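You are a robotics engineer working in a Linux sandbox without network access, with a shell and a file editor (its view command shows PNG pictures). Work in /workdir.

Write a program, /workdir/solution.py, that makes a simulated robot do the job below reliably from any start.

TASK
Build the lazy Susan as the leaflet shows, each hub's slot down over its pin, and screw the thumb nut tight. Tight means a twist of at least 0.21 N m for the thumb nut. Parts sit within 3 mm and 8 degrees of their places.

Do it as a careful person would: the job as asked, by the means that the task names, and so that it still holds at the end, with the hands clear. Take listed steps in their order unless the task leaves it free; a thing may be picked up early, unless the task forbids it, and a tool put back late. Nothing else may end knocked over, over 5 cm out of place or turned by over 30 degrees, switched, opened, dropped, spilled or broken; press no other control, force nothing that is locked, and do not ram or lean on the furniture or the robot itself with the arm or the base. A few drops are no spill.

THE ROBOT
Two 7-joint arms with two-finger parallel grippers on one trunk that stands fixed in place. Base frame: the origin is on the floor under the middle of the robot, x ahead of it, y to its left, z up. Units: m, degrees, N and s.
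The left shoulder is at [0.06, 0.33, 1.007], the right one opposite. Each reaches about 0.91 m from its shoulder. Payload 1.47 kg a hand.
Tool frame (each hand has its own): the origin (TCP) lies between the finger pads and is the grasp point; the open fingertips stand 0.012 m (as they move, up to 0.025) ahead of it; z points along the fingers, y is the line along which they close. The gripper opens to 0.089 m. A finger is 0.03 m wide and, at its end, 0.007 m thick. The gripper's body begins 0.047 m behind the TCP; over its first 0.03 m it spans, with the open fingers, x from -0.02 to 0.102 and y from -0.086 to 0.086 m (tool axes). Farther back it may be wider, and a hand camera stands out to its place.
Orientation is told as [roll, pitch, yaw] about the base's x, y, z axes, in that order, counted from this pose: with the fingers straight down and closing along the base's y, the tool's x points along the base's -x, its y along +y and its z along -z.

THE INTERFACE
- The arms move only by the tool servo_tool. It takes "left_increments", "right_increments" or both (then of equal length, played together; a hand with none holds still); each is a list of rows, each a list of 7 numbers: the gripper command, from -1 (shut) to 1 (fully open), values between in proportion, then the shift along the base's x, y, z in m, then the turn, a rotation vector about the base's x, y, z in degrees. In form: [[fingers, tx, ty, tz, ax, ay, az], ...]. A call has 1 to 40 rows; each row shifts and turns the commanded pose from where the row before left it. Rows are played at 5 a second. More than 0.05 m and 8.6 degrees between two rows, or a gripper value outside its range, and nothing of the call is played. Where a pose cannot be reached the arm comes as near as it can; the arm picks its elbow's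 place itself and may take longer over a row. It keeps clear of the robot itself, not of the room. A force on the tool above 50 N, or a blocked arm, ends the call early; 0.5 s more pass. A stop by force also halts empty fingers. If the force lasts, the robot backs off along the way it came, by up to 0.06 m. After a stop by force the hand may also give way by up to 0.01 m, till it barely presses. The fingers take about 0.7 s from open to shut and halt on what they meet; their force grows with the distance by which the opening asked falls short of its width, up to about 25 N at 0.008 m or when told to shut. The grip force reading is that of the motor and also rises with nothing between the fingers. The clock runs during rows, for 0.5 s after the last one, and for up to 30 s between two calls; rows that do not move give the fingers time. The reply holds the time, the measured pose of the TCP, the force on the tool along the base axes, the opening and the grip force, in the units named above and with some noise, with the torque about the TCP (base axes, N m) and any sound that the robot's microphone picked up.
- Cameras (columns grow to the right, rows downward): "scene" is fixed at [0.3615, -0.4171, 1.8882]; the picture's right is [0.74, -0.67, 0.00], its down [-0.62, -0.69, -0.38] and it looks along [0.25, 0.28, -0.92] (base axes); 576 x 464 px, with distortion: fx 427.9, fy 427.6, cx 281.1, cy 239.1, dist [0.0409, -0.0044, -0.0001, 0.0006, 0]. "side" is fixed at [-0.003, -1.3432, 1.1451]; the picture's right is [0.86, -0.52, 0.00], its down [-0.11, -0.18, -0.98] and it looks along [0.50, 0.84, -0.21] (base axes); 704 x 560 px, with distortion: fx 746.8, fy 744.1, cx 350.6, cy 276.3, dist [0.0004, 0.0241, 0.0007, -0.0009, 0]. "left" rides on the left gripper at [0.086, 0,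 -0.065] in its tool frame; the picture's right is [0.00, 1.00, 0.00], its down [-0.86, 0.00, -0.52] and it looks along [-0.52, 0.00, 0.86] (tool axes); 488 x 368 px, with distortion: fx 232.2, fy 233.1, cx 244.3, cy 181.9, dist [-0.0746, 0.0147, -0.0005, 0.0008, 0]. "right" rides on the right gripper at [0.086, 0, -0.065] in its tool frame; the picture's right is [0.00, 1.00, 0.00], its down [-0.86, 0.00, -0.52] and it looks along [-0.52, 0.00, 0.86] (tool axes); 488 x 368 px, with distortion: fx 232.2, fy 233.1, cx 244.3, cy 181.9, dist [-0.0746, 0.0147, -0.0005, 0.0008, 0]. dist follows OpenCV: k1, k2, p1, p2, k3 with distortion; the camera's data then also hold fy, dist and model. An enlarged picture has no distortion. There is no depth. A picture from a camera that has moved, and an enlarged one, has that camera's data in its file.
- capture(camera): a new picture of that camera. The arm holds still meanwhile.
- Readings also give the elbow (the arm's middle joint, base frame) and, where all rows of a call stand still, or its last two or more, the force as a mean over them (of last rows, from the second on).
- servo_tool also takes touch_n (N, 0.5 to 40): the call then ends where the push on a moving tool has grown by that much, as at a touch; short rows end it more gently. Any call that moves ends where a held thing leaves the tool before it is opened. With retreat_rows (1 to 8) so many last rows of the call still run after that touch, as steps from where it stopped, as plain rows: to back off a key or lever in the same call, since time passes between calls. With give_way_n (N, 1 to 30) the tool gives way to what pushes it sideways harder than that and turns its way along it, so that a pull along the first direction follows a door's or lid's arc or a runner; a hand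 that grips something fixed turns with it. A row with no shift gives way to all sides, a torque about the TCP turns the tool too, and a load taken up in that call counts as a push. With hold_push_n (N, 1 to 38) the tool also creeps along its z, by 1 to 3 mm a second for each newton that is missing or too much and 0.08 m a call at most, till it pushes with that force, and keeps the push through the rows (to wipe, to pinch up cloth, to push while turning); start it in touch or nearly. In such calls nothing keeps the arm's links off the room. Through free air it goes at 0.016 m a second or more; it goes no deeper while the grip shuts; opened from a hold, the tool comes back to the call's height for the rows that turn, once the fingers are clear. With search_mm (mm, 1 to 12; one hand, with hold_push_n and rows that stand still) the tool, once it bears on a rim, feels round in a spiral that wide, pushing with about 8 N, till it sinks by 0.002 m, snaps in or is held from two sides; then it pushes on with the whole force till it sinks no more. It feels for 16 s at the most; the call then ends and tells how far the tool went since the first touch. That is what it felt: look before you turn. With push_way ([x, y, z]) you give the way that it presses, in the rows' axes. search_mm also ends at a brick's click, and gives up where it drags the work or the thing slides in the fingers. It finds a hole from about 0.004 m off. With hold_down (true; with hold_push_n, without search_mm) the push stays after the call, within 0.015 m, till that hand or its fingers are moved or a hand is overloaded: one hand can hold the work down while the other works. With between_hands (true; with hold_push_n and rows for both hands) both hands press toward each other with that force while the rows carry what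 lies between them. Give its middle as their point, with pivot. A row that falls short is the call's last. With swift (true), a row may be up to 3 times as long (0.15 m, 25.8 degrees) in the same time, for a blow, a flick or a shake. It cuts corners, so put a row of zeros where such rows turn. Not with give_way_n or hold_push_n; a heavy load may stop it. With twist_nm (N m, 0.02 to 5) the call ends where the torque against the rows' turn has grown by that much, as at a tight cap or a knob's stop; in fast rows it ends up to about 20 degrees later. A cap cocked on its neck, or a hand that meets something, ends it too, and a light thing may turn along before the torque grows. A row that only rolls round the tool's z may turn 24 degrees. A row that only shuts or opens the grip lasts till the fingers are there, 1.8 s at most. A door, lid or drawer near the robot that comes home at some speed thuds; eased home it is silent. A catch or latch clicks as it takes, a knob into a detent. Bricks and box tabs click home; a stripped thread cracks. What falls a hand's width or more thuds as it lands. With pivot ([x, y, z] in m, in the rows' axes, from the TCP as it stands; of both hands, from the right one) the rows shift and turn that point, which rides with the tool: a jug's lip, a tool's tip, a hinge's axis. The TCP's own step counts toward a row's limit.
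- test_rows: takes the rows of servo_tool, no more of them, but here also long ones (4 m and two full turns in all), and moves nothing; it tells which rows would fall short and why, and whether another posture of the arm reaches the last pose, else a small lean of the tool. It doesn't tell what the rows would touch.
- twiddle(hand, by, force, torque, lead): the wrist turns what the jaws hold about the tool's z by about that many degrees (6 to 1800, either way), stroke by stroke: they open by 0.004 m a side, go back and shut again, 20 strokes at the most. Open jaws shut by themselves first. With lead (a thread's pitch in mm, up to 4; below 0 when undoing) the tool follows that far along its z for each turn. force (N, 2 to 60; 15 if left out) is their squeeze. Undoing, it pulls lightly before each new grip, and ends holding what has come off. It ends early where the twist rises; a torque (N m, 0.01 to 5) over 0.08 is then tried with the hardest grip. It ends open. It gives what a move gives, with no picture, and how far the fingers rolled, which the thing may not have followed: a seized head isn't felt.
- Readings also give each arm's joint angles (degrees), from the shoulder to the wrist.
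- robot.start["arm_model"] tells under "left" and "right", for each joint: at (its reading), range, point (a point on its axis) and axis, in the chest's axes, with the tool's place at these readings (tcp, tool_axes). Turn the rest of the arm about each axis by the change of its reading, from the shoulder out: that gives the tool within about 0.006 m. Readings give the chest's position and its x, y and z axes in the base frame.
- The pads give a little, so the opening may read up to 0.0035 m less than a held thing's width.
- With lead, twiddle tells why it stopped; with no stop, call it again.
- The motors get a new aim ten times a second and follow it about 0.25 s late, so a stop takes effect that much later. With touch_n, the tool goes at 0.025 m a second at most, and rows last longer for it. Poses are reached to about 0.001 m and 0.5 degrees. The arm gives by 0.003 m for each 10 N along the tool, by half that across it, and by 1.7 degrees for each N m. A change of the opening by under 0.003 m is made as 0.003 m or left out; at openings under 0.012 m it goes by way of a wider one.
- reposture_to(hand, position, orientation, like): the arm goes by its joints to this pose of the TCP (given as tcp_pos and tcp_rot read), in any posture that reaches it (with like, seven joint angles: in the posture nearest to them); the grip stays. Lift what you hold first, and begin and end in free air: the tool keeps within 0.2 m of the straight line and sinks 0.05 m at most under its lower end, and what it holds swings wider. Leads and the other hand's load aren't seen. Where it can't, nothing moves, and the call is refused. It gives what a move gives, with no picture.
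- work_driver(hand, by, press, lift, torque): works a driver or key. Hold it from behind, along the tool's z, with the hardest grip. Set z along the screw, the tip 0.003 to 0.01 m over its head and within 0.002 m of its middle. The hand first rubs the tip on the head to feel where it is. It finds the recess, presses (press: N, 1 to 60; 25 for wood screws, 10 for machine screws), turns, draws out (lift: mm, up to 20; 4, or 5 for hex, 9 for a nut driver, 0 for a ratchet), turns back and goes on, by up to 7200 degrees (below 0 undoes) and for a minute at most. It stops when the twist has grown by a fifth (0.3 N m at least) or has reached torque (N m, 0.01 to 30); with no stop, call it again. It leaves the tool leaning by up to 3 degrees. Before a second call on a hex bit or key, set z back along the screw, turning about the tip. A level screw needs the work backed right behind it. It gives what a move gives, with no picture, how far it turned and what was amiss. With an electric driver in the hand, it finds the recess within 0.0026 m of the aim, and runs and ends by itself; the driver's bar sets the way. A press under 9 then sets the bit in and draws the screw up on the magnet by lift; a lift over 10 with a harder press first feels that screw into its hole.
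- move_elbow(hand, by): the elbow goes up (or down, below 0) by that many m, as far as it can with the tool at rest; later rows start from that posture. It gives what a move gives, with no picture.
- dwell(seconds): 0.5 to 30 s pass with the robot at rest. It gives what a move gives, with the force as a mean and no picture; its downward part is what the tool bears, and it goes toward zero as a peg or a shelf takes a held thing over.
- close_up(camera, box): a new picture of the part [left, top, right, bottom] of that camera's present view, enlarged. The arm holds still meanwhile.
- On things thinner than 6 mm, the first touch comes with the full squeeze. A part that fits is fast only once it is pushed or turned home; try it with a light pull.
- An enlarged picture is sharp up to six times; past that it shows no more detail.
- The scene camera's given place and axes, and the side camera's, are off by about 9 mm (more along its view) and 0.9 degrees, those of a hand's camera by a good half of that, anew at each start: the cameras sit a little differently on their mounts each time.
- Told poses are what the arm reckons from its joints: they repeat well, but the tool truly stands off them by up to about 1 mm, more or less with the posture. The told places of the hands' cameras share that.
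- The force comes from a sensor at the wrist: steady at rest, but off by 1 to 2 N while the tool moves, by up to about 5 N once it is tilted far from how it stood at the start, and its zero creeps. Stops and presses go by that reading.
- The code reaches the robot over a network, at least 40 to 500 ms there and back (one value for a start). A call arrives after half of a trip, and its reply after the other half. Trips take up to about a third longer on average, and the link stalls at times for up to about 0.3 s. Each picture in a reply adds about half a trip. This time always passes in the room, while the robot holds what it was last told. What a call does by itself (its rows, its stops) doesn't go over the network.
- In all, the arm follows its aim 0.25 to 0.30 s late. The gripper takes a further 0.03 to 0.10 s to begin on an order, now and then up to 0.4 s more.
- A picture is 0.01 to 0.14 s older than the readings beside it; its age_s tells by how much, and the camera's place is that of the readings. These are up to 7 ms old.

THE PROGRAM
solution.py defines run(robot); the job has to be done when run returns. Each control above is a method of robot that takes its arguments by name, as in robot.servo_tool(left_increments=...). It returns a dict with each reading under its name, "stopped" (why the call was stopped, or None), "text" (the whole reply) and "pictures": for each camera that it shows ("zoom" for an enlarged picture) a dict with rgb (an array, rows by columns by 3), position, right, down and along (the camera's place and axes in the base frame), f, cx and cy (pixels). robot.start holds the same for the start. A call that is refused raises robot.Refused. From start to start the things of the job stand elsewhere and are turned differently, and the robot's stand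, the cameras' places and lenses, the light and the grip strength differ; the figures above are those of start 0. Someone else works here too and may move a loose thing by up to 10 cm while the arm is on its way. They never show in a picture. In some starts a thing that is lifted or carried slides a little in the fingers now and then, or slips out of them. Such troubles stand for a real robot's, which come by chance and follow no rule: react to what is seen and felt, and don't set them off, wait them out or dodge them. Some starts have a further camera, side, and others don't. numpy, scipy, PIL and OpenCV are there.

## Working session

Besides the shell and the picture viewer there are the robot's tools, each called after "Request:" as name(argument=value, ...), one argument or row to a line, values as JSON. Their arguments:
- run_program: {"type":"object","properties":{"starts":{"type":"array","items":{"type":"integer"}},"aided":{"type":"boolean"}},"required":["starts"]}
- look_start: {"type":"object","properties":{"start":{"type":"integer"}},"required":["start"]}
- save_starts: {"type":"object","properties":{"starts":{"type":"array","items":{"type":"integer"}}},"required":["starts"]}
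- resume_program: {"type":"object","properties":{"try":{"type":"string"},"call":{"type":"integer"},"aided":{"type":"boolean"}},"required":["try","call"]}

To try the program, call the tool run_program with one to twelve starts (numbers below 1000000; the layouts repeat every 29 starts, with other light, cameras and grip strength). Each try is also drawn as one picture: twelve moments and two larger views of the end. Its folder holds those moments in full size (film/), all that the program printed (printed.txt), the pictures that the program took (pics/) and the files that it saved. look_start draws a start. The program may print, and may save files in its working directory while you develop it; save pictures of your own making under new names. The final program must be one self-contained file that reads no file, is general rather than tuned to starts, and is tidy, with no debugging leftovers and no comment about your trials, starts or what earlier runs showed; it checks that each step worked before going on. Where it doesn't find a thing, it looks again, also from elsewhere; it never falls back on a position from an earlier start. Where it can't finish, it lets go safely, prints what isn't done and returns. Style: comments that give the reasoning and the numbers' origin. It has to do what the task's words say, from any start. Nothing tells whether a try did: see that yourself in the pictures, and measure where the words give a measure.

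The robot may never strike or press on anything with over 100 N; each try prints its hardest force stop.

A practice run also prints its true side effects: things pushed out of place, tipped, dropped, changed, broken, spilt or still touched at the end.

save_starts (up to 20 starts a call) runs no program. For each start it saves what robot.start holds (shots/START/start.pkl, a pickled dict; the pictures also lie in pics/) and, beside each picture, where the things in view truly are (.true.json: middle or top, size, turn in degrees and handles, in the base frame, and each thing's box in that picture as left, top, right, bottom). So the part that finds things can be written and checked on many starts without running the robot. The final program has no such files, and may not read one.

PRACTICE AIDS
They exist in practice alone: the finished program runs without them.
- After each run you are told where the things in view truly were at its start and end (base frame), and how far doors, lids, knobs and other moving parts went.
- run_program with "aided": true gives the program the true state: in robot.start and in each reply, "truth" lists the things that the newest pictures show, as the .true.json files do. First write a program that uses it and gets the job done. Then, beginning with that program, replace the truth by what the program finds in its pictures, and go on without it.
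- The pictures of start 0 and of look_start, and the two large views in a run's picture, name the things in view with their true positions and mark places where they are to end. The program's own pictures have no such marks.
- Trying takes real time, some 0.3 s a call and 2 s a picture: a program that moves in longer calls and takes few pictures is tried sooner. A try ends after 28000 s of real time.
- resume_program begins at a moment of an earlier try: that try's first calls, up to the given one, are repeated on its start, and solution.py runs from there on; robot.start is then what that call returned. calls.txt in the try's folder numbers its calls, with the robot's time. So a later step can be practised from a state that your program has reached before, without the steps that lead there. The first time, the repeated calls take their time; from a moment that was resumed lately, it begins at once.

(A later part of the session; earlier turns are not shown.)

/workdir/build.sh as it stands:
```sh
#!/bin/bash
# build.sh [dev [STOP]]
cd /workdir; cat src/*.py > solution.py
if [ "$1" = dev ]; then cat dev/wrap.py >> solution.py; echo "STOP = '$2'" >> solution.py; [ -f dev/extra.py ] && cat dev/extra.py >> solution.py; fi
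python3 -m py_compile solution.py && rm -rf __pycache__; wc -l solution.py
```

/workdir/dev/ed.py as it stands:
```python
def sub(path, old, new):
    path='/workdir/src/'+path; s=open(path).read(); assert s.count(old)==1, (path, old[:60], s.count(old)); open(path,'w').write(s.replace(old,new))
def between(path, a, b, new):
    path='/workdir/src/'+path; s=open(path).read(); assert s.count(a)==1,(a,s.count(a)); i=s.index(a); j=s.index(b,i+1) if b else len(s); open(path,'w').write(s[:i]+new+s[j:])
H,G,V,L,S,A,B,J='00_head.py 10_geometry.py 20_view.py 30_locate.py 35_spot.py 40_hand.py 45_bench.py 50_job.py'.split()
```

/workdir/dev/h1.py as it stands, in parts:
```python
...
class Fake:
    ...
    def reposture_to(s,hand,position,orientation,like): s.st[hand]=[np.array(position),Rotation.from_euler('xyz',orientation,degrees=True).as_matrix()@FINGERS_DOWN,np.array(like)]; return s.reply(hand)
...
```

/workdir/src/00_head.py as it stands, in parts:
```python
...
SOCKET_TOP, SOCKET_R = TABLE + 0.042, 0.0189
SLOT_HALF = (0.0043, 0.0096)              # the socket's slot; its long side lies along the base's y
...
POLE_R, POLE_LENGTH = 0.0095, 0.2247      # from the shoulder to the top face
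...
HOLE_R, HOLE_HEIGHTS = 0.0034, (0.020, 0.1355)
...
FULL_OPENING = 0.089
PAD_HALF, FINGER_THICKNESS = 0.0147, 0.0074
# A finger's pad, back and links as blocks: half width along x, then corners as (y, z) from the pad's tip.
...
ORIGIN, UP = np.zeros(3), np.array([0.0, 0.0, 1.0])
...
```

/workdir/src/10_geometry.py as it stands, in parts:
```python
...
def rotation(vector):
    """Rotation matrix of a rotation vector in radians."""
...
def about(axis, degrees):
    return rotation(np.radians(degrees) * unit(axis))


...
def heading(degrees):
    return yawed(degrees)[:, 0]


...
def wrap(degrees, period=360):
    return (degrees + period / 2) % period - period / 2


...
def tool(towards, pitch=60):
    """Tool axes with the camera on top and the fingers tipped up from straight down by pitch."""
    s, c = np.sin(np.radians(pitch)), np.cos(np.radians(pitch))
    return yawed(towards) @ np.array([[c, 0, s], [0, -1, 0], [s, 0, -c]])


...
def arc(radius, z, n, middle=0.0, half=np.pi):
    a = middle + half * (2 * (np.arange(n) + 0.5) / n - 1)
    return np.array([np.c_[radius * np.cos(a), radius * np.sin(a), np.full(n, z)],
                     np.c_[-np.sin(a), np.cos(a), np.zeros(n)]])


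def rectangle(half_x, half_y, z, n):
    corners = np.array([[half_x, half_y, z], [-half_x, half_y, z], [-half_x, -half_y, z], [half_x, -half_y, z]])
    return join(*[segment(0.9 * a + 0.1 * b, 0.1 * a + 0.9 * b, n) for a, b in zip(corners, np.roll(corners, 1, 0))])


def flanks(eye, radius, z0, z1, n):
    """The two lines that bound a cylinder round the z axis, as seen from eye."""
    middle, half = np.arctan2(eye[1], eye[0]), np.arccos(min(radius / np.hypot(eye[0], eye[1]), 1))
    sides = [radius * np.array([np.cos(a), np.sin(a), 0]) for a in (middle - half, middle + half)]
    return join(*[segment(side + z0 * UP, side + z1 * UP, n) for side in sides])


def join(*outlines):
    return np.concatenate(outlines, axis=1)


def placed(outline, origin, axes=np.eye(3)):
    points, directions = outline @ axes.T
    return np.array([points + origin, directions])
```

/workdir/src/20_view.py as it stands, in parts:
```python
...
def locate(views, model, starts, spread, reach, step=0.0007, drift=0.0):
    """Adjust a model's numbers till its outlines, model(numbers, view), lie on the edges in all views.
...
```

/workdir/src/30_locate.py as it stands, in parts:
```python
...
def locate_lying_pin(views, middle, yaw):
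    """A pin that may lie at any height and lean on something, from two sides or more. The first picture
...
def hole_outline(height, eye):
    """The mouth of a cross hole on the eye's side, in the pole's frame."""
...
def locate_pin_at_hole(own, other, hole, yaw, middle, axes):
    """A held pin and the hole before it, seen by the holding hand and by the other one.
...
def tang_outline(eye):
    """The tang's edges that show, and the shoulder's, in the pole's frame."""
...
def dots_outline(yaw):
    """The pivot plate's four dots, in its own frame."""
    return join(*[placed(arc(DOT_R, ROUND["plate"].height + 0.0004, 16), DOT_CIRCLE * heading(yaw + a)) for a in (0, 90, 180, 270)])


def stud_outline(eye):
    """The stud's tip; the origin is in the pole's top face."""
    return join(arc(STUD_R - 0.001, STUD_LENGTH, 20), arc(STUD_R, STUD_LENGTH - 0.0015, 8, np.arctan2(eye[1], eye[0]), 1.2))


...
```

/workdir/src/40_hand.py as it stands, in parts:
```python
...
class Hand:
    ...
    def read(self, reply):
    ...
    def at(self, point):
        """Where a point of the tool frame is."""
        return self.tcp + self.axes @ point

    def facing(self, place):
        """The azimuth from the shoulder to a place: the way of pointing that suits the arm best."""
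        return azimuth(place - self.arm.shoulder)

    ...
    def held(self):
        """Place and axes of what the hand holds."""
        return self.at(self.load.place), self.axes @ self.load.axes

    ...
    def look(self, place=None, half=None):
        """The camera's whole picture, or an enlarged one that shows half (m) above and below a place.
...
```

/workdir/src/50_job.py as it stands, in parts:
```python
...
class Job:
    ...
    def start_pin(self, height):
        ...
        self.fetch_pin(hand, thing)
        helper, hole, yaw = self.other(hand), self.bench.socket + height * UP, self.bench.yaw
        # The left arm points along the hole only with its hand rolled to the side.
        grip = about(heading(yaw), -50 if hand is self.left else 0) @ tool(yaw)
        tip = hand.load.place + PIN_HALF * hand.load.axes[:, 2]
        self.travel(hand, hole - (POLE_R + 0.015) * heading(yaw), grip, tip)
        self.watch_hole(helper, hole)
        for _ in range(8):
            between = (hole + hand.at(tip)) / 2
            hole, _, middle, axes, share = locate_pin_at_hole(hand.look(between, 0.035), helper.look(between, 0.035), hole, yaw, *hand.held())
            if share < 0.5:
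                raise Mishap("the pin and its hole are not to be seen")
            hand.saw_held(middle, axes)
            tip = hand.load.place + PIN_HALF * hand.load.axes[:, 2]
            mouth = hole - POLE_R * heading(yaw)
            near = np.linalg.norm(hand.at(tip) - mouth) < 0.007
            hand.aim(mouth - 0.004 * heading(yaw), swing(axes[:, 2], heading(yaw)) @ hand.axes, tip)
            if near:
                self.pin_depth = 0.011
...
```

```bash
cd /workdir; sed -i 's/^PAD_HALF, FINGER_THICKNESS = 0.0147, 0.0074/PAD_HALF = 0.0147/' src/00_head.py; ./build.sh; awk 'length>134 {print FILENAME": "$0}' src/*.py
```

```text
2052 solution.py
src/30_locate.py:         pole = join(tang_outline(axes.T @ (v.eye - shoulder)), hole_outline(HOLE_HEIGHTS[0], eye), flanks(eye, POLE_R, 0.002, 0.04, 14))
src/30_locate.py:         return [placed(pole, x[:3], turned), placed(join(rectangle(*SLOT_HALF, 0, 8), arc(SOCKET_R, 0, 32)), x[6:9], rotation(x[9] * UP))]
src/30_locate.py:     x, shares = locate(views, model, starts, [0.005] * 3 + [0.02, 0.02, 0.1] + [0.003, 0.003, 0.001, 0.01], 0.015, 0.0004, drift=0.0007)
src/30_locate.py:         below = [arc(POLE_R - 0.0016, 0, 24, near, 2.3), arc(POLE_R, -0.0015, 24, near, 2.3)] if bare else [dots_outline(np.degrees(x[3]))]
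src/40_hand.py:             self.read(self.robot.reposture_to(hand=self.side, position=tcp.tolist(), orientation=angles.tolist(), like=joints.tolist()))
src/50_job.py:         for turn, offset, opening in ((0, (-0.07, 0, 0.04), 0.05), (-14, (-0.06, 0.04, 0.11), FULL_OPENING), (12, (-0.1, -0.04, 0.05), 0.02)):
src/50_job.py:         middle, axes, share = locate_lying_pin(views, thing.place, hand.facing(thing.place) + wrap(thing.yaw - hand.facing(thing.place), 180))
src/50_job.py:         options = [(along @ about(heading(0), roll) @ tool(0), point, 3 * abs(roll)) for roll in ([0] if on_floor else range(-18, 19, 6))]
src/50_job.py:             hole, _, middle, axes, share = locate_pin_at_hole(hand.look(between, 0.035), helper.look(between, 0.035), hole, yaw, *hand.held())
```

```bash
cd /workdir/dev; python3 - <<'E'
from ed import *
sub(L,"""        pole = join(tang_outline(axes.T @ (v.eye - shoulder)), hole_outline(HOLE_HEIGHTS[0], eye), flanks(eye, POLE_R, 0.002, 0.04, 14))
        return [placed(pole, x[:3], turned), placed(join(rectangle(*SLOT_HALF, 0, 8), arc(SOCKET_R, 0, 32)), x[6:9], rotation(x[9] * UP))]
""","""        tang = tang_outline(axes.T @ (v.eye - shoulder))
        pole = join(tang, hole_outline(HOLE_HEIGHTS[0], eye), flanks(eye, POLE_R, 0.002, 0.04, 14))
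        mouth = join(rectangle(*SLOT_HALF, 0, 8), arc(SOCKET_R, 0, 32))
        return [placed(pole, x[:3], turned), placed(mouth, x[6:9], rotation(x[9] * UP))]
""")
sub(L,"""    x, shares = locate(views, model, starts, [0.005] * 3 + [0.02, 0.02, 0.1] + [0.003, 0.003, 0.001, 0.01], 0.015, 0.0004, drift=0.0007)
""","""    spread = [0.005] * 3 + [0.02, 0.02, 0.1] + [0.003, 0.003, 0.001, 0.01]
    x, shares = locate(views, model, starts, spread, 0.015, 0.0004, drift=0.0007)
""")
sub(L,"""        below = [arc(POLE_R - 0.0016, 0, 24, near, 2.3), arc(POLE_R, -0.0015, 24, near, 2.3)] if bare else [dots_outline(np.degrees(x[3]))]
        return [placed(join(stud_outline(eye), *below), x[:3])]
""","""        face = join(arc(POLE_R - 0.0016, 0, 24, near, 2.3), arc(POLE_R, -0.0015, 24, near, 2.3))
        return [placed(join(stud_outline(eye), face if bare else dots_outline(np.degrees(x[3]))), x[:3])]
""")
sub(A,"""            self.read(self.robot.reposture_to(hand=self.side, position=tcp.tolist(), orientation=angles.tolist(), like=joints.tolist()))
""","""            self.read(self.robot.reposture_to(hand=self.side, position=tcp.tolist(), orientation=angles.tolist(),
                                              like=joints.tolist()))
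""")
sub(J,"""        for turn, offset, opening in ((0, (-0.07, 0, 0.04), 0.05), (-14, (-0.06, 0.04, 0.11), FULL_OPENING), (12, (-0.1, -0.04, 0.05), 0.02)):
""","""        for turn, offset, opening in ((0, (-0.07, 0, 0.04), 0.05), (-14, (-0.06, 0.04, 0.11), FULL_OPENING),
                                      (12, (-0.1, -0.04, 0.05), 0.02)):
""")
sub(J,"""        middle, axes, share = locate_lying_pin(views, thing.place, hand.facing(thing.place) + wrap(thing.yaw - hand.facing(thing.place), 180))
""","""        outward = hand.facing(thing.place) + wrap(thing.yaw - hand.facing(thing.place), 180)
        middle, axes, share = locate_lying_pin(views, thing.place, outward)
""")
sub(J,"""        options = [(along @ about(heading(0), roll) @ tool(0), point, 3 * abs(roll)) for roll in ([0] if on_floor else range(-18, 19, 6))]
""","""        rolls = [0] if on_floor else range(-18, 19, 6)
        options = [(along @ about(heading(0), roll) @ tool(0), point, 3 * abs(roll)) for roll in rolls]
""")
sub(J,"""            between = (hole + hand.at(tip)) / 2
            hole, _, middle, axes, share = locate_pin_at_hole(hand.look(between, 0.035), helper.look(between, 0.035), hole, yaw, *hand.held())
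""","""            views = [h.look((hole + hand.at(tip)) / 2, 0.035) for h in (hand, helper)]
            hole, _, middle, axes, share = locate_pin_at_hole(*views, hole, yaw, *hand.held())
""")
E
cd ..; ./build.sh dev ""
```

```text
2163 solution.py
```

Request:
run_program(
  starts=[130,131,132,133,134,135,136,137,138,139,140,141],
)

```text
start 130: the program ran to its end; ended at 1205 s after 553 calls; force stops 0; side effects: none; picture: runs/065_start130/film.png
truly, at the start (base frame, m): carousel base middle [0.753, -0.083, 0.761], turned -92.0 degrees; carousel pole middle [0.553, -0.128, 0.759], turned 1.0 degrees; shelf pin middle [0.658, 0.071, 0.757], turned -87.0 degrees; shelf hub middle [0.574, 0.06, 0.751], turned -67.0 degrees; bearing ring middle [0.566, 0.143, 0.744], turned -79.0 degrees; carousel shelf middle [0.755, 0.239, 0.755], turned -91.0 degrees; shelf collar middle [0.558, 0.212, 0.747], turned -97.0 degrees; shelf pin middle [0.647, -0.247, 0.757], turned -110.0 degrees; shelf hub middle [0.58, -0.335, 0.751], turned -112.0 degrees; bearing ring middle [0.645, -0.332, 0.744], turned -88.0 degrees; carousel shelf middle [0.835, -0.362, 0.755], turned -86.0 degrees; shelf collar middle [0.572, -0.422, 0.747], turned -103.0 degrees; pivot plate middle [0.565, 0.355, 0.746], turned -110.0 degrees; thumb nut middle [0.617, -0.598, 0.747], turned -80.0 degrees; pole rest middle [0.554, -0.127, 0.749], turned -89.0 degrees; pin rest middle [0.647, -0.247, 0.748], turned -110.0 degrees
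truly, at the end (base frame, m): carousel base middle [0.753, -0.083, 0.761], turned -92.0 degrees; carousel pole middle [0.753, -0.083, 0.892], turned 85.0 degrees; shelf pin middle [0.753, -0.083, 0.801], turned -97.0 degrees; shelf hub middle [0.753, -0.083, 0.807], turned -97.0 degrees; bearing ring middle [0.753, -0.083, 0.937], turned -94.0 degrees; carousel shelf middle [0.753, -0.083, 0.956], turned -118.0 degrees; shelf collar middle [0.753, -0.082, 0.863], turned -117.0 degrees; shelf pin middle [0.753, -0.083, 0.916], turned -96.0 degrees; shelf hub middle [0.753, -0.083, 0.922], turned -96.0 degrees; bearing ring middle [0.753, -0.083, 0.822], turned -64.0 degrees; carousel shelf middle [0.753, -0.082, 0.841], turned -63.0 degrees; shelf collar middle [0.753, -0.083, 0.978], turned -72.0 degrees; pivot plate middle [0.753, -0.082, 1.013], turned -155.0 degrees; thumb nut middle [0.753, -0.083, 1.026], turned -38.0 degrees; pin rest middle [0.647, -0.247, 0.748], turned -110.0 degrees; pin rest middle [0.658, 0.072, 0.748], turned -87.0 degrees
[550 t1194] The thumb nut took 0.40 N m.
[550 t1194] The lazy Susan is built.
calls 553 time 1205 cpu 105

start 131: the program ran to its end; ended at 1266 s after 570 calls; force stops 0; side effects: none; picture: runs/065_start131/film.png
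truly, at the start (base frame, m): carousel base middle [0.765, -0.097, 0.761], turned -99.0 degrees; carousel pole middle [0.56, -0.106, 0.759], turned -3.0 degrees; shelf pin middle [0.637, 0.06, 0.757], turned -86.0 degrees; shelf hub middle [0.575, 0.131, 0.751], turned -62.0 degrees; bearing ring middle [0.57, 0.21, 0.744], turned -88.0 degrees; carousel shelf middle [0.761, 0.248, 0.755], turned -90.0 degrees; shelf collar middle [0.551, 0.27, 0.747], turned -94.0 degrees; shelf pin middle [0.652, -0.255, 0.757], turned -89.0 degrees; shelf hub middle [0.608, -0.339, 0.751], turned -83.0 degrees; bearing ring middle [0.665, -0.488, 0.744], turned -96.0 degrees; carousel shelf middle [0.855, -0.398, 0.755], turned -99.0 degrees; shelf collar middle [0.554, -0.415, 0.747], turned -70.0 degrees; pivot plate middle [0.581, 0.337, 0.746], turned -93.0 degrees; thumb nut middle [0.637, -0.427, 0.747], turned -79.0 degrees; pole rest middle [0.561, -0.105, 0.749], turned -93.0 degrees; pin rest middle [0.652, -0.255, 0.748], turned -89.0 degrees
truly, at the end (base frame, m): carousel base middle [0.765, -0.097, 0.761], turned -99.0 degrees; carousel pole middle [0.765, -0.097, 0.892], turned 78.0 degrees; shelf pin middle [0.764, -0.097, 0.916], turned -104.0 degrees; shelf hub middle [0.765, -0.097, 0.922], turned -103.0 degrees; bearing ring middle [0.764, -0.097, 0.822], turned -99.0 degrees; carousel shelf middle [0.765, -0.097, 0.956], turned -117.0 degrees; shelf collar middle [0.765, -0.097, 0.978], turned -123.0 degrees; shelf pin middle [0.764, -0.096, 0.801], turned -103.0 degrees; shelf hub middle [0.765, -0.097, 0.807], turned -103.0 degrees; bearing ring middle [0.765, -0.097, 0.937], turned -65.0 degrees; carousel shelf middle [0.765, -0.097, 0.841],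 turned -80.0 degrees; shelf collar middle [0.765, -0.097, 0.863], turned -47.0 degrees; pivot plate middle [0.764, -0.096, 1.013], turned -132.0 degrees; thumb nut middle [0.765, -0.097, 1.026], turned -50.0 degrees; pin rest middle [0.652, -0.255, 0.748], turned -89.0 degrees; pin rest middle [0.636, 0.06, 0.748], turned -86.0 degrees
[245 t505] fit the upper hub: the hub is not where it was seen
[247 t508] fit the upper hub: the hub is not where it was seen
[567 t1255] The thumb nut took 0.31 N m.
[567 t1255] The lazy Susan is built.
calls 570 time 1266 cpu 103

start 132: the program ran to its end; ended at 1363 s after 649 calls; force stops 0; side effects: none; picture: runs/065_start132/film.png
truly, at the start (base frame, m): carousel base middle [0.724, -0.109, 0.761], turned -88.0 degrees; carousel pole middle [0.571, -0.102, 0.759], turned 4.0 degrees; shelf pin middle [0.697, 0.04, 0.757], turned -90.0 degrees; shelf hub middle [0.575, 0.112, 0.751], turned -75.0 degrees; bearing ring middle [0.583, 0.192, 0.744], turned -65.0 degrees; carousel shelf middle [0.755, 0.225, 0.755], turned -90.0 degrees; shelf collar middle [0.558, 0.269, 0.747], turned -86.0 degrees; shelf pin middle [0.638, -0.278, 0.757], turned -80.0 degrees; shelf hub middle [0.636, -0.408, 0.751], turned -77.0 degrees; bearing ring middle [0.555, -0.363, 0.744], turned -101.0 degrees; carousel shelf middle [0.851, -0.395, 0.755], turned -102.0 degrees; shelf collar middle [0.548, -0.463, 0.747], turned -97.0 degrees; pivot plate middle [0.699, 0.418, 0.746], turned -123.0 degrees; thumb nut middle [0.608, -0.524, 0.747], turned -65.0 degrees; pole rest middle [0.572, -0.101, 0.749], turned -86.0 degrees; pin rest middle [0.638, -0.277, 0.748], turned -80.0 degrees
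truly, at the end (base frame, m): carousel base middle [0.795, -0.111, 0.761], turned -89.0 degrees; carousel pole middle [0.795, -0.11, 0.892], turned 89.0 degrees; shelf pin middle [0.794, -0.11, 0.801], turned -93.0 degrees; shelf hub middle [0.796, -0.11, 0.807], turned -94.0 degrees; bearing ring middle [0.796, -0.111, 0.937], turned -83.0 degrees; carousel shelf middle [0.795, -0.111, 0.956], turned -116.0 degrees; shelf collar middle [0.795, -0.111, 0.978], turned -116.0 degrees; shelf pin middle [0.796, -0.111, 0.916], turned -91.0 degrees; shelf hub middle [0.795, -0.11, 0.922], turned -91.0 degrees; bearing ring middle [0.795, -0.11, 0.822], turned -84.0 degrees; carousel shelf middle [0.796, -0.111, 0.841], turned -85.0 degrees; shelf collar middle [0.796, -0.111, 0.863], turned -68.0 degrees; pivot plate middle [0.795, -0.11, 1.013], turned -164.0 degrees; thumb nut middle [0.795, -0.11, 1.026], turned -32.0 degrees; pin rest middle [0.638, -0.278, 0.748], turned -80.0 degrees; pin rest middle [0.697, 0.04, 0.748], turned -90.0 degrees
[47 t100] stand the pole in the base: the tang and the socket are not to be seen
[647 t1358] The thumb nut took 0.25 N m.
[647 t1358] The lazy Susan is built.
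calls 649 time 1363 cpu 116

start 133: the program ran to its end; ended at 1624 s after 719 calls; force stops 0; side effects: none; picture: runs/065_start133/film.png
truly, at the start (base frame, m): carousel base middle [0.774, -0.105, 0.761], turned -97.0 degrees; carousel pole middle [0.572, -0.128, 0.759], turned -8.0 degrees; shelf pin middle [0.659, 0.058, 0.757], turned -98.0 degrees; shelf hub middle [0.562, 0.099, 0.751], turned -89.0 degrees; bearing ring middle [0.549, 0.165, 0.744], turned -87.0 degrees; carousel shelf middle [0.759, 0.232, 0.755], turned -93.0 degrees; shelf collar middle [0.55, 0.27, 0.747], turned -74.0 degrees; shelf pin middle [0.654, -0.276, 0.757], turned -83.0 degrees; shelf hub middle [0.572, -0.329, 0.751], turned -91.0 degrees; bearing ring middle [0.554, -0.399, 0.744], turned -92.0 degrees; carousel shelf middle [0.821, -0.441, 0.755], turned -92.0 degrees; shelf collar middle [0.549, -0.47, 0.747], turned -105.0 degrees; pivot plate middle [0.559, 0.378, 0.746], turned -81.0 degrees; thumb nut middle [0.646, -0.449, 0.747], turned -87.0 degrees; pole rest middle [0.573, -0.127, 0.749], turned -98.0 degrees; pin rest middle [0.659, 0.058, 0.748], turned -98.0 degrees
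truly, at the end (base frame, m): carousel base middle [0.774, -0.105, 0.761], turned -97.0 degrees; carousel pole middle [0.774, -0.105, 0.892], turned 81.0 degrees; shelf pin middle [0.774, -0.105, 0.801], turned -102.0 degrees; shelf hub middle [0.773, -0.105, 0.807], turned -103.0 degrees; bearing ring middle [0.774, -0.105, 0.822], turned -104.0 degrees; carousel shelf middle [0.774, -0.105, 0.841], turned -121.0 degrees; shelf collar middle [0.774, -0.105, 0.978], turned -100.0 degrees; shelf pin middle [0.774, -0.105, 0.916], turned -100.0 degrees; shelf hub middle [0.774, -0.105, 0.922], turned -100.0 degrees; bearing ring middle [0.774, -0.105, 0.937], turned -69.0 degrees; carousel shelf middle [0.774, -0.105, 0.956], turned -69.0 degrees; shelf collar middle [0.774, -0.104, 0.863], turned -70.0 degrees; pivot plate middle [0.774, -0.104, 1.013], turned -122.0 degrees; thumb nut middle [0.774, -0.105, 1.026], turned -68.0 degrees; pin rest middle [0.654, -0.275, 0.748], turned -82.0 degrees; pin rest middle [0.659, 0.058, 0.748], turned -98.0 degrees
[193 t430] fit the lower collar: the collar stands 3 mm over its seat
[207 t454] fit the lower collar: the collar stands 3 mm over its seat
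[221 t478] fit the lower collar: the collar stands 3 mm over its seat
[235 t503] fit the lower collar: the collar stands 3 mm over its seat
[249 t528] fit the lower collar: the collar stands 3 mm over its seat
[263 t552] fit the lower collar: the collar stands 3 mm over its seat
[718 t1620] The thumb nut took 0.39 N m.
[718 t1620] The lazy Susan is built.
calls 719 time 1624 cpu 100

start 134: the program ran to its end; ended at 1155 s after 576 calls; force stops 0; side effects: none; picture: runs/065_start134/film.png
truly, at the start (base frame, m): carousel base middle [0.782, -0.096, 0.761], turned -81.0 degrees; carousel pole middle [0.564, -0.07, 0.759], turned 0.0 degrees; shelf pin middle [0.716, 0.077, 0.757], turned -99.0 degrees; shelf hub middle [0.588, 0.129, 0.751], turned -91.0 degrees; bearing ring middle [0.585, 0.213, 0.744], turned -81.0 degrees; carousel shelf middle [0.77, 0.243, 0.755], turned -89.0 degrees; shelf collar middle [0.566, 0.276, 0.747], turned -90.0 degrees; shelf pin middle [0.641, -0.311, 0.757], turned -81.0 degrees; shelf hub middle [0.57, -0.31, 0.751], turned -110.0 degrees; bearing ring middle [0.573, -0.396, 0.744], turned -91.0 degrees; carousel shelf middle [0.849, -0.436, 0.755], turned -95.0 degrees; shelf collar middle [0.67, -0.396, 0.747], turned -113.0 degrees; pivot plate middle [0.586, 0.338, 0.746], turned -94.0 degrees; thumb nut middle [0.584, -0.54, 0.747], turned -115.0 degrees; pole rest middle [0.565, -0.069, 0.749], turned -90.0 degrees; pin rest middle [0.641, -0.311, 0.748], turned -81.0 degrees
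truly, at the end (base frame, m): carousel base middle [0.783, -0.096, 0.761], turned -81.0 degrees; carousel pole middle [0.783, -0.096, 0.892], turned 97.0 degrees; shelf pin middle [0.783, -0.096, 0.801], turned -84.0 degrees; shelf hub middle [0.783, -0.096, 0.922], turned -85.0 degrees; bearing ring middle [0.783, -0.096, 0.937], turned -97.0 degrees; carousel shelf middle [0.783, -0.096, 0.841], turned -115.0 degrees; shelf collar middle [0.783, -0.096, 0.978], turned -144.0 degrees; shelf pin middle [0.782, -0.096, 0.916], turned -84.0 degrees; shelf hub middle [0.783, -0.096, 0.807], turned -84.0 degrees; bearing ring middle [0.782, -0.096, 0.822], turned -68.0 degrees; carousel shelf middle [0.783, -0.096, 0.956], turned -72.0 degrees; shelf collar middle [0.783, -0.096, 0.863], turned -92.0 degrees; pivot plate middle [0.782, -0.095, 1.013], turned -132.0 degrees; thumb nut middle [0.783, -0.096, 1.026], turned -76.0 degrees; pin rest middle [0.641, -0.312, 0.748], turned -81.0 degrees; pin rest middle [0.716, 0.078, 0.748], turned -99.0 degrees
[574 t1150] The thumb nut took 0.37 N m.
[574 t1150] The lazy Susan is built.
calls 576 time 1155 cpu 101

start 135: the program ran to its end; ended at 1354 s after 597 calls; force stops 0; side effects: none; picture: runs/065_start135/film.png
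truly, at the start (base frame, m): carousel base middle [0.789, -0.094, 0.761], turned -88.0 degrees; carousel pole middle [0.557, -0.14, 0.759], turned -1.0 degrees; shelf pin middle [0.627, 0.079, 0.757], turned -59.0 degrees; shelf hub middle [0.556, 0.139, 0.751], turned -94.0 degrees; bearing ring middle [0.561, 0.207, 0.744], turned -81.0 degrees; carousel shelf middle [0.764, 0.253, 0.755], turned -89.0 degrees; shelf collar middle [0.596, 0.264, 0.747], turned -83.0 degrees; shelf pin middle [0.673, -0.262, 0.757], turned -78.0 degrees; shelf hub middle [0.653, -0.334, 0.751], turned -107.0 degrees; bearing ring middle [0.559, -0.401, 0.744], turned -72.0 degrees; carousel shelf middle [0.857, -0.455, 0.755], turned -75.0 degrees; shelf collar middle [0.588, -0.464, 0.747], turned -90.0 degrees; pivot plate middle [0.589, 0.331, 0.746], turned -95.0 degrees; thumb nut middle [0.642, -0.484, 0.747], turned -60.0 degrees; pole rest middle [0.558, -0.14, 0.749], turned -91.0 degrees; pin rest middle [0.673, -0.262, 0.748], turned -78.0 degrees
truly, at the end (base frame, m): carousel base middle [0.789, -0.094, 0.761], turned -88.0 degrees; carousel pole middle [0.789, -0.094, 0.892], turned 90.0 degrees; shelf pin middle [0.789, -0.095, 0.916], turned -92.0 degrees; shelf hub middle [0.79, -0.095, 0.922], turned -91.0 degrees; bearing ring middle [0.789, -0.094, 0.822], turned -101.0 degrees; carousel shelf middle [0.79, -0.095, 0.841], turned -115.0 degrees; shelf collar middle [0.789, -0.095, 0.863], turned -123.0 degrees; shelf pin middle [0.79, -0.094, 0.801], turned -89.0 degrees; shelf hub middle [0.789, -0.095, 0.807], turned -89.0 degrees; bearing ring middle [0.79, -0.095, 0.937], turned -46.0 degrees; carousel shelf middle [0.79, -0.095, 0.956], turned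 -48.0 degrees; shelf collar middle [0.789, -0.095, 0.978], turned -59.0 degrees; pivot plate middle [0.789, -0.094, 1.013], turned -120.0 degrees; thumb nut middle [0.789, -0.094, 1.026], turned -24.0 degrees; pin rest middle [0.673, -0.263, 0.748], turned -78.0 degrees; pin rest middle [0.628, 0.078, 0.748], turned -58.0 degrees
[596 t1350] The thumb nut took 0.36 N m.
[596 t1350] The lazy Susan is built.
calls 597 time 1354 cpu 119

start 136: the program ran to its end; ended at 1249 s after 562 calls; force stops 0; side effects: none; picture: runs/065_start136/film.png
truly, at the start (base frame, m): carousel base middle [0.772, -0.109, 0.761], turned -94.0 degrees; carousel pole middle [0.55, -0.118, 0.759], turned 1.0 degrees; shelf pin middle [0.674, 0.071, 0.757], turned -67.0 degrees; shelf hub middle [0.561, 0.1, 0.751], turned -100.0 degrees; bearing ring middle [0.582, 0.168, 0.744], turned -77.0 degrees; carousel shelf middle [0.756, 0.26, 0.755], turned -91.0 degrees; shelf collar middle [0.575, 0.296, 0.747], turned -106.0 degrees; shelf pin middle [0.672, -0.269, 0.757], turned -85.0 degrees; shelf hub middle [0.573, -0.305, 0.751], turned -101.0 degrees; bearing ring middle [0.566, -0.376, 0.744], turned -99.0 degrees; carousel shelf middle [0.77, -0.442, 0.755], turned -90.0 degrees; shelf collar middle [0.566, -0.488, 0.747], turned -99.0 degrees; pivot plate middle [0.573, 0.365, 0.746], turned -85.0 degrees; thumb nut middle [0.585, -0.585, 0.747], turned -109.0 degrees; pin rest middle [0.673, 0.072, 0.748], turned -67.0 degrees; pole rest middle [0.551, -0.118, 0.749], turned -89.0 degrees
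truly, at the end (base frame, m): carousel base middle [0.772, -0.109, 0.761], turned -94.0 degrees; carousel pole middle [0.772, -0.109, 0.892], turned 83.0 degrees; shelf pin middle [0.772, -0.109, 0.916], turned -98.0 degrees; shelf hub middle [0.772, -0.109, 0.922], turned -99.0 degrees; bearing ring middle [0.772, -0.109, 0.822], turned -94.0 degrees; carousel shelf middle [0.772, -0.109, 0.956], turned -120.0 degrees; shelf collar middle [0.772, -0.109, 0.978], turned -140.0 degrees; shelf pin middle [0.772, -0.109, 0.801], turned -97.0 degrees; shelf hub middle [0.772, -0.109, 0.807], turned -97.0 degrees; bearing ring middle [0.772, -0.109, 0.937], turned -79.0 degrees; carousel shelf middle [0.772, -0.108, 0.841], turned -66.0 degrees; shelf collar middle [0.772, -0.108, 0.863], turned -66.0 degrees; pivot plate middle [0.772, -0.108, 1.013], turned -127.0 degrees; thumb nut middle [0.772, -0.109, 1.026], turned -66.0 degrees; pin rest middle [0.671, -0.269, 0.748], turned -84.0 degrees; pin rest middle [0.673, 0.072, 0.748], turned -67.0 degrees
[561 t1245] The thumb nut took 0.37 N m.
[561 t1245] The lazy Susan is built.
calls 562 time 1248 cpu 101

start 137: the program ran to its end; ended at 1316 s after 620 calls; force stops 0; side effects: none; picture: runs/065_start137/film.png
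truly, at the start (base frame, m): carousel base middle [0.802, -0.106, 0.761], turned -88.0 degrees; carousel pole middle [0.588, -0.111, 0.759], turned 0.0 degrees; shelf pin middle [0.638, 0.067, 0.757], turned -112.0 degrees; shelf hub middle [0.57, 0.081, 0.751], turned -83.0 degrees; bearing ring middle [0.579, 0.21, 0.744], turned -99.0 degrees; carousel shelf middle [0.767, 0.254, 0.755], turned -83.0 degrees; shelf collar middle [0.57, 0.289, 0.747], turned -110.0 degrees; shelf pin middle [0.758, -0.281, 0.757], turned -73.0 degrees; shelf hub middle [0.577, -0.334, 0.751], turned -96.0 degrees; bearing ring middle [0.663, -0.276, 0.744], turned -97.0 degrees; carousel shelf middle [0.763, -0.468, 0.755], turned -87.0 degrees; shelf collar middle [0.582, -0.494, 0.747], turned -102.0 degrees; pivot plate middle [0.563, 0.385, 0.746], turned -81.0 degrees; thumb nut middle [0.568, -0.577, 0.747], turned -91.0 degrees; pole rest middle [0.589, -0.111, 0.749], turned -90.0 degrees; pin rest middle [0.638, 0.067, 0.748], turned -112.0 degrees
truly, at the end (base frame, m): carousel base middle [0.802, -0.106, 0.761], turned -88.0 degrees; carousel pole middle [0.802, -0.106, 0.892], turned 90.0 degrees; shelf pin middle [0.803, -0.106, 0.916], turned -91.0 degrees; shelf hub middle [0.802, -0.106, 0.807], turned -94.0 degrees; bearing ring middle [0.802, -0.106, 0.937], turned -120.0 degrees; carousel shelf middle [0.803, -0.106, 0.841], turned -112.0 degrees; shelf collar middle [0.802, -0.106, 0.978], turned -136.0 degrees; shelf pin middle [0.802, -0.106, 0.801], turned -93.0 degrees; shelf hub middle [0.802, -0.106, 0.922], turned -92.0 degrees; bearing ring middle [0.802, -0.106, 0.822], turned -89.0 degrees; carousel shelf middle [0.802, -0.106, 0.956],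 turned -62.0 degrees; shelf collar middle [0.802, -0.106, 0.863], turned -71.0 degrees; pivot plate middle [0.802, -0.105, 1.013], turned -120.0 degrees; thumb nut middle [0.802, -0.106, 1.026], turned -104.0 degrees; pin rest middle [0.758, -0.282, 0.748], turned -73.0 degrees; pin rest middle [0.638, 0.067, 0.748], turned -113.0 degrees
[315 t628] fit the upper collar: the collar is not where it was seen
[317 t631] fit the upper collar: the collar is not where it was seen
[376 t734] screw the thumb nut tight: the nut slipped out of the fingers
[619 t1312] The thumb nut took 0.31 N m.
[619 t1312] The lazy Susan is built.
calls 620 time 1316 cpu 112

start 138: the program ran to its end; ended at 1240 s after 577 calls; force stops 0; side effects: none; picture: runs/065_start138/film.png
truly, at the start (base frame, m): carousel base middle [0.753, -0.102, 0.761], turned -94.0 degrees; carousel pole middle [0.552, -0.081, 0.759], turned 3.0 degrees; shelf pin middle [0.644, 0.071, 0.757], turned -79.0 degrees; shelf hub middle [0.567, 0.108, 0.751], turned -84.0 degrees; bearing ring middle [0.574, 0.205, 0.744], turned -78.0 degrees; carousel shelf middle [0.774, 0.253, 0.755], turned -97.0 degrees; shelf collar middle [0.555, 0.267, 0.747], turned -82.0 degrees; shelf pin middle [0.627, -0.3, 0.757], turned -101.0 degrees; shelf hub middle [0.661, -0.408, 0.751], turned -69.0 degrees; bearing ring middle [0.576, -0.365, 0.744], turned -74.0 degrees; carousel shelf middle [0.868, -0.446, 0.755], turned -107.0 degrees; shelf collar middle [0.566, -0.46, 0.747], turned -86.0 degrees; pivot plate middle [0.581, 0.362, 0.746], turned -101.0 degrees; thumb nut middle [0.644, -0.486, 0.747], turned -60.0 degrees; pole rest middle [0.553, -0.081, 0.749], turned -87.0 degrees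; pin rest middle [0.644, 0.071, 0.748], turned -79.0 degrees
truly, at the end (base frame, m): carousel base middle [0.753, -0.102, 0.761], turned -94.0 degrees; carousel pole middle [0.753, -0.102, 0.892], turned 83.0 degrees; shelf pin middle [0.754, -0.102, 0.801], turned -98.0 degrees; shelf hub middle [0.754, -0.102, 0.807], turned -99.0 degrees; bearing ring middle [0.753, -0.102, 0.937], turned -95.0 degrees; carousel shelf middle [0.754, -0.102, 0.841], turned -126.0 degrees; shelf collar middle [0.753, -0.102, 0.978], turned -107.0 degrees; shelf pin middle [0.754, -0.102, 0.916], turned -97.0 degrees; shelf hub middle [0.753, -0.102, 0.922], turned -98.0 degrees; bearing ring middle [0.753, -0.102, 0.822], turned -56.0 degrees; carousel shelf middle [0.753, -0.102, 0.956], turned -84.0 degrees; shelf collar middle [0.753, -0.102, 0.863], turned -58.0 degrees; pivot plate middle [0.753, -0.101, 1.013], turned -130.0 degrees; thumb nut middle [0.753, -0.102, 1.026], turned -26.0 degrees; pin rest middle [0.627, -0.3, 0.748], turned -101.0 degrees; pin rest middle [0.644, 0.07, 0.748], turned -79.0 degrees
[576 t1236] The thumb nut took 0.31 N m.
[576 t1236] The lazy Susan is built.
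calls 577 time 1239 cpu 101

start 139: the program ran to its end; ended at 1244 s after 543 calls; force stops 0; side effects: none; picture: runs/065_start139/film.png
truly, at the start (base frame, m): carousel base middle [0.728, -0.105, 0.761], turned -85.0 degrees; carousel pole middle [0.565, -0.06, 0.759], turned -4.0 degrees; shelf pin middle [0.739, 0.071, 0.757], turned -93.0 degrees; shelf hub middle [0.572, 0.134, 0.751], turned -97.0 degrees; bearing ring middle [0.558, 0.205, 0.744], turned -88.0 degrees; carousel shelf middle [0.754, 0.232, 0.755], turned -90.0 degrees; shelf collar middle [0.563, 0.288, 0.747], turned -53.0 degrees; shelf pin middle [0.693, -0.268, 0.757], turned -86.0 degrees; shelf hub middle [0.572, -0.335, 0.751], turned -103.0 degrees; bearing ring middle [0.549, -0.407, 0.744], turned -86.0 degrees; carousel shelf middle [0.75, -0.433, 0.755], turned -90.0 degrees; shelf collar middle [0.575, -0.472, 0.747], turned -109.0 degrees; pivot plate middle [0.57, 0.387, 0.746], turned -76.0 degrees; thumb nut middle [0.607, -0.602, 0.747], turned -104.0 degrees; pole rest middle [0.566, -0.06, 0.749], turned -94.0 degrees; pin rest middle [0.739, 0.071, 0.748], turned -93.0 degrees
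truly, at the end (base frame, m): carousel base middle [0.728, -0.105, 0.761], turned -85.0 degrees; carousel pole middle [0.728, -0.105, 0.892], turned 93.0 degrees; shelf pin middle [0.729, -0.105, 0.916], turned -88.0 degrees; shelf hub middle [0.728, -0.105, 0.922], turned -88.0 degrees; bearing ring middle [0.728, -0.105, 0.937], turned -110.0 degrees; carousel shelf middle [0.728, -0.105, 0.956], turned -119.0 degrees; shelf collar middle [0.728, -0.105, 0.978], turned -82.0 degrees; shelf pin middle [0.728, -0.105, 0.801], turned -88.0 degrees; shelf hub middle [0.728, -0.105, 0.807], turned -88.0 degrees; bearing ring middle [0.727, -0.105, 0.822], turned -61.0 degrees; carousel shelf middle [0.728, -0.104, 0.841], turned -66.0 degrees; shelf collar middle [0.728, -0.104, 0.863], turned -77.0 degrees; pivot plate middle [0.727, -0.104, 1.013], turned -117.0 degrees; thumb nut middle [0.728, -0.105, 1.026], turned -58.0 degrees; pin rest middle [0.693, -0.268, 0.748], turned -86.0 degrees; pin rest middle [0.739, 0.071, 0.748], turned -93.0 degrees
[540 t1232] The thumb nut took 0.28 N m.
[540 t1232] The lazy Susan is built.
calls 543 time 1243 cpu 97

start 140: the program ran to its end; ended at 1239 s after 561 calls; force stops 0; side effects: none; picture: runs/065_start140/film.png
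truly, at the start (base frame, m): carousel base middle [0.766, -0.099, 0.761], turned -104.0 degrees; carousel pole middle [0.571, -0.126, 0.759], turned -6.0 degrees; shelf pin middle [0.663, 0.069, 0.757], turned -101.0 degrees; shelf hub middle [0.563, 0.124, 0.751], turned -101.0 degrees; bearing ring middle [0.585, 0.195, 0.744], turned -90.0 degrees; carousel shelf middle [0.76, 0.237, 0.755], turned -90.0 degrees; shelf collar middle [0.565, 0.306, 0.747], turned -66.0 degrees; shelf pin middle [0.645, -0.295, 0.757], turned -67.0 degrees; shelf hub middle [0.563, -0.308, 0.751], turned -115.0 degrees; bearing ring middle [0.615, -0.402, 0.744], turned -58.0 degrees; carousel shelf middle [0.818, -0.429, 0.755], turned -88.0 degrees; shelf collar middle [0.582, -0.523, 0.747], turned -66.0 degrees; pivot plate middle [0.575, 0.383, 0.746], turned -106.0 degrees; thumb nut middle [0.703, -0.612, 0.747], turned -57.0 degrees; pole rest middle [0.572, -0.126, 0.749], turned -96.0 degrees; pin rest middle [0.663, 0.069, 0.748], turned -101.0 degrees
truly, at the end (base frame, m): carousel base middle [0.766, -0.099, 0.761], turned -104.0 degrees; carousel pole middle [0.766, -0.099, 0.892], turned 74.0 degrees; shelf pin middle [0.766, -0.099, 0.801], turned -109.0 degrees; shelf hub middle [0.766, -0.099, 0.922], turned -109.0 degrees; bearing ring middle [0.766, -0.099, 0.937], turned -110.0 degrees; carousel shelf middle [0.766, -0.099, 0.841], turned -119.0 degrees; shelf collar middle [0.766, -0.099, 0.863], turned -99.0 degrees; shelf pin middle [0.766, -0.1, 0.916], turned -108.0 degrees; shelf hub middle [0.766, -0.099, 0.807], turned -109.0 degrees; bearing ring middle [0.765, -0.099, 0.822], turned -36.0 degrees; carousel shelf middle [0.765, -0.099,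 0.956], turned -67.0 degrees; shelf collar middle [0.765, -0.099, 0.978], turned -33.0 degrees; pivot plate middle [0.765, -0.099, 1.013], turned -142.0 degrees; thumb nut middle [0.766, -0.099, 1.026], turned -12.0 degrees; pin rest middle [0.644, -0.295, 0.748], turned -67.0 degrees; pin rest middle [0.662, 0.068, 0.748], turned -101.0 degrees
[560 t1235] The thumb nut took 0.32 N m.
[560 t1235] The lazy Susan is built.
calls 561 time 1239 cpu 101

start 141: the program ran to its end; ended at 1072 s after 539 calls; force stops 0; side effects: none; picture: runs/065_start141/film.png
truly, at the start (base frame, m): carousel base middle [0.729, -0.099, 0.761], turned -91.0 degrees; carousel pole middle [0.563, -0.125, 0.759], turned 1.0 degrees; shelf pin middle [0.734, 0.068, 0.757], turned -104.0 degrees; shelf hub middle [0.573, 0.109, 0.751], turned -90.0 degrees; bearing ring middle [0.584, 0.179, 0.744], turned -87.0 degrees; carousel shelf middle [0.764, 0.237, 0.755], turned -90.0 degrees; shelf collar middle [0.552, 0.25, 0.747], turned -89.0 degrees; shelf pin middle [0.638, -0.251, 0.757], turned -92.0 degrees; shelf hub middle [0.6, -0.324, 0.751], turned -114.0 degrees; bearing ring middle [0.557, -0.411, 0.744], turned -85.0 degrees; carousel shelf middle [0.843, -0.418, 0.755], turned -103.0 degrees; shelf collar middle [0.64, -0.404, 0.747], turned -110.0 degrees; pivot plate middle [0.568, 0.361, 0.746], turned -107.0 degrees; thumb nut middle [0.553, -0.552, 0.747], turned -125.0 degrees; pole rest middle [0.564, -0.125, 0.749], turned -89.0 degrees; pin rest middle [0.638, -0.25, 0.748], turned -92.0 degrees
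truly, at the end (base frame, m): carousel base middle [0.729, -0.099, 0.761], turned -91.0 degrees; carousel pole middle [0.729, -0.099, 0.892], turned 87.0 degrees; shelf pin middle [0.73, -0.099, 0.801], turned -94.0 degrees; shelf hub middle [0.73, -0.098, 0.807], turned -94.0 degrees; bearing ring middle [0.729, -0.098, 0.822], turned -107.0 degrees; carousel shelf middle [0.729, -0.099, 0.841], turned -118.0 degrees; shelf collar middle [0.729, -0.099, 0.978], turned -119.0 degrees; shelf pin middle [0.73, -0.099, 0.916], turned -94.0 degrees; shelf hub middle [0.729, -0.099, 0.922], turned -94.0 degrees; bearing ring middle [0.729, -0.099, 0.937], turned -60.0 degrees; carousel shelf middle [0.729, -0.099, 0.956], turned -81.0 degrees; shelf collar middle [0.729, -0.099, 0.863], turned -88.0 degrees; pivot plate middle [0.729, -0.098, 1.013], turned -153.0 degrees; thumb nut middle [0.729, -0.099, 1.026], turned -86.0 degrees; pin rest middle [0.638, -0.25, 0.748], turned -92.0 degrees; pin rest middle [0.734, 0.069, 0.748], turned -104.0 degrees
[536 t1062] The thumb nut took 0.46 N m.
[536 t1062] The lazy Susan is built.
calls 539 time 1072 cpu 96
```

```bash
cd /workdir; ls; ls src dev; cat build.sh; wc -l src/*.py; ls -d */ | tail -5
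```

```text
build.sh
dev
mk.sh
mont.py
pics
runs
shots
solution.py
src
start0
dev:
M.pkl
M7.pkl
c.sh
c1.py
c2.py
c7.py
cal1.py
cal2.py
cam.py
ed.py
extra.basemoved
extra.drop
extra.nut
h1.py
k1.py
k2.py
k3.py
k4.py
k9.py
kin.py
lg.sh
lib0.py
lib1.py
lib2.py
model.py
n.sh
p1.py
p2.py
p3.py
p5.py
p6.py
pin1.py
pole1.py
q1.py
q10.py
q11.py
q12.py
q13.py
q2.py
q3.py
q4.py
q4b.py
q5.py
q6.py
q7.py
q8.py
q9.py
r1.py
s1.py
s2.py
shelf1.py
showlog.py
t.py
truth.py
u1.py
u2.py
v1.py
vis.py
wrap.py

src:
00_head.py
10_geometry.py
20_view.py
30_locate.py
35_spot.py
40_hand.py
45_bench.py
50_job.py
#!/bin/bash
# build.sh [dev [STOP]]
cd /workdir; cat src/*.py > solution.py
if [ "$1" = dev ]; then cat dev/wrap.py >> solution.py; echo "STOP = '$2'" >> solution.py; [ -f dev/extra.py ] && cat dev/extra.py >> solution.py; fi
python3 -m py_compile solution.py && rm -rf __pycache__; wc -l solution.py
    74 src/00_head.py
    98 src/10_geometry.py
   175 src/20_view.py
   311 src/30_locate.py
   140 src/35_spot.py
   220 src/40_hand.py
   203 src/45_bench.py
   838 src/50_job.py
  2059 total
pics/
runs/
shots/
src/
start0/
```

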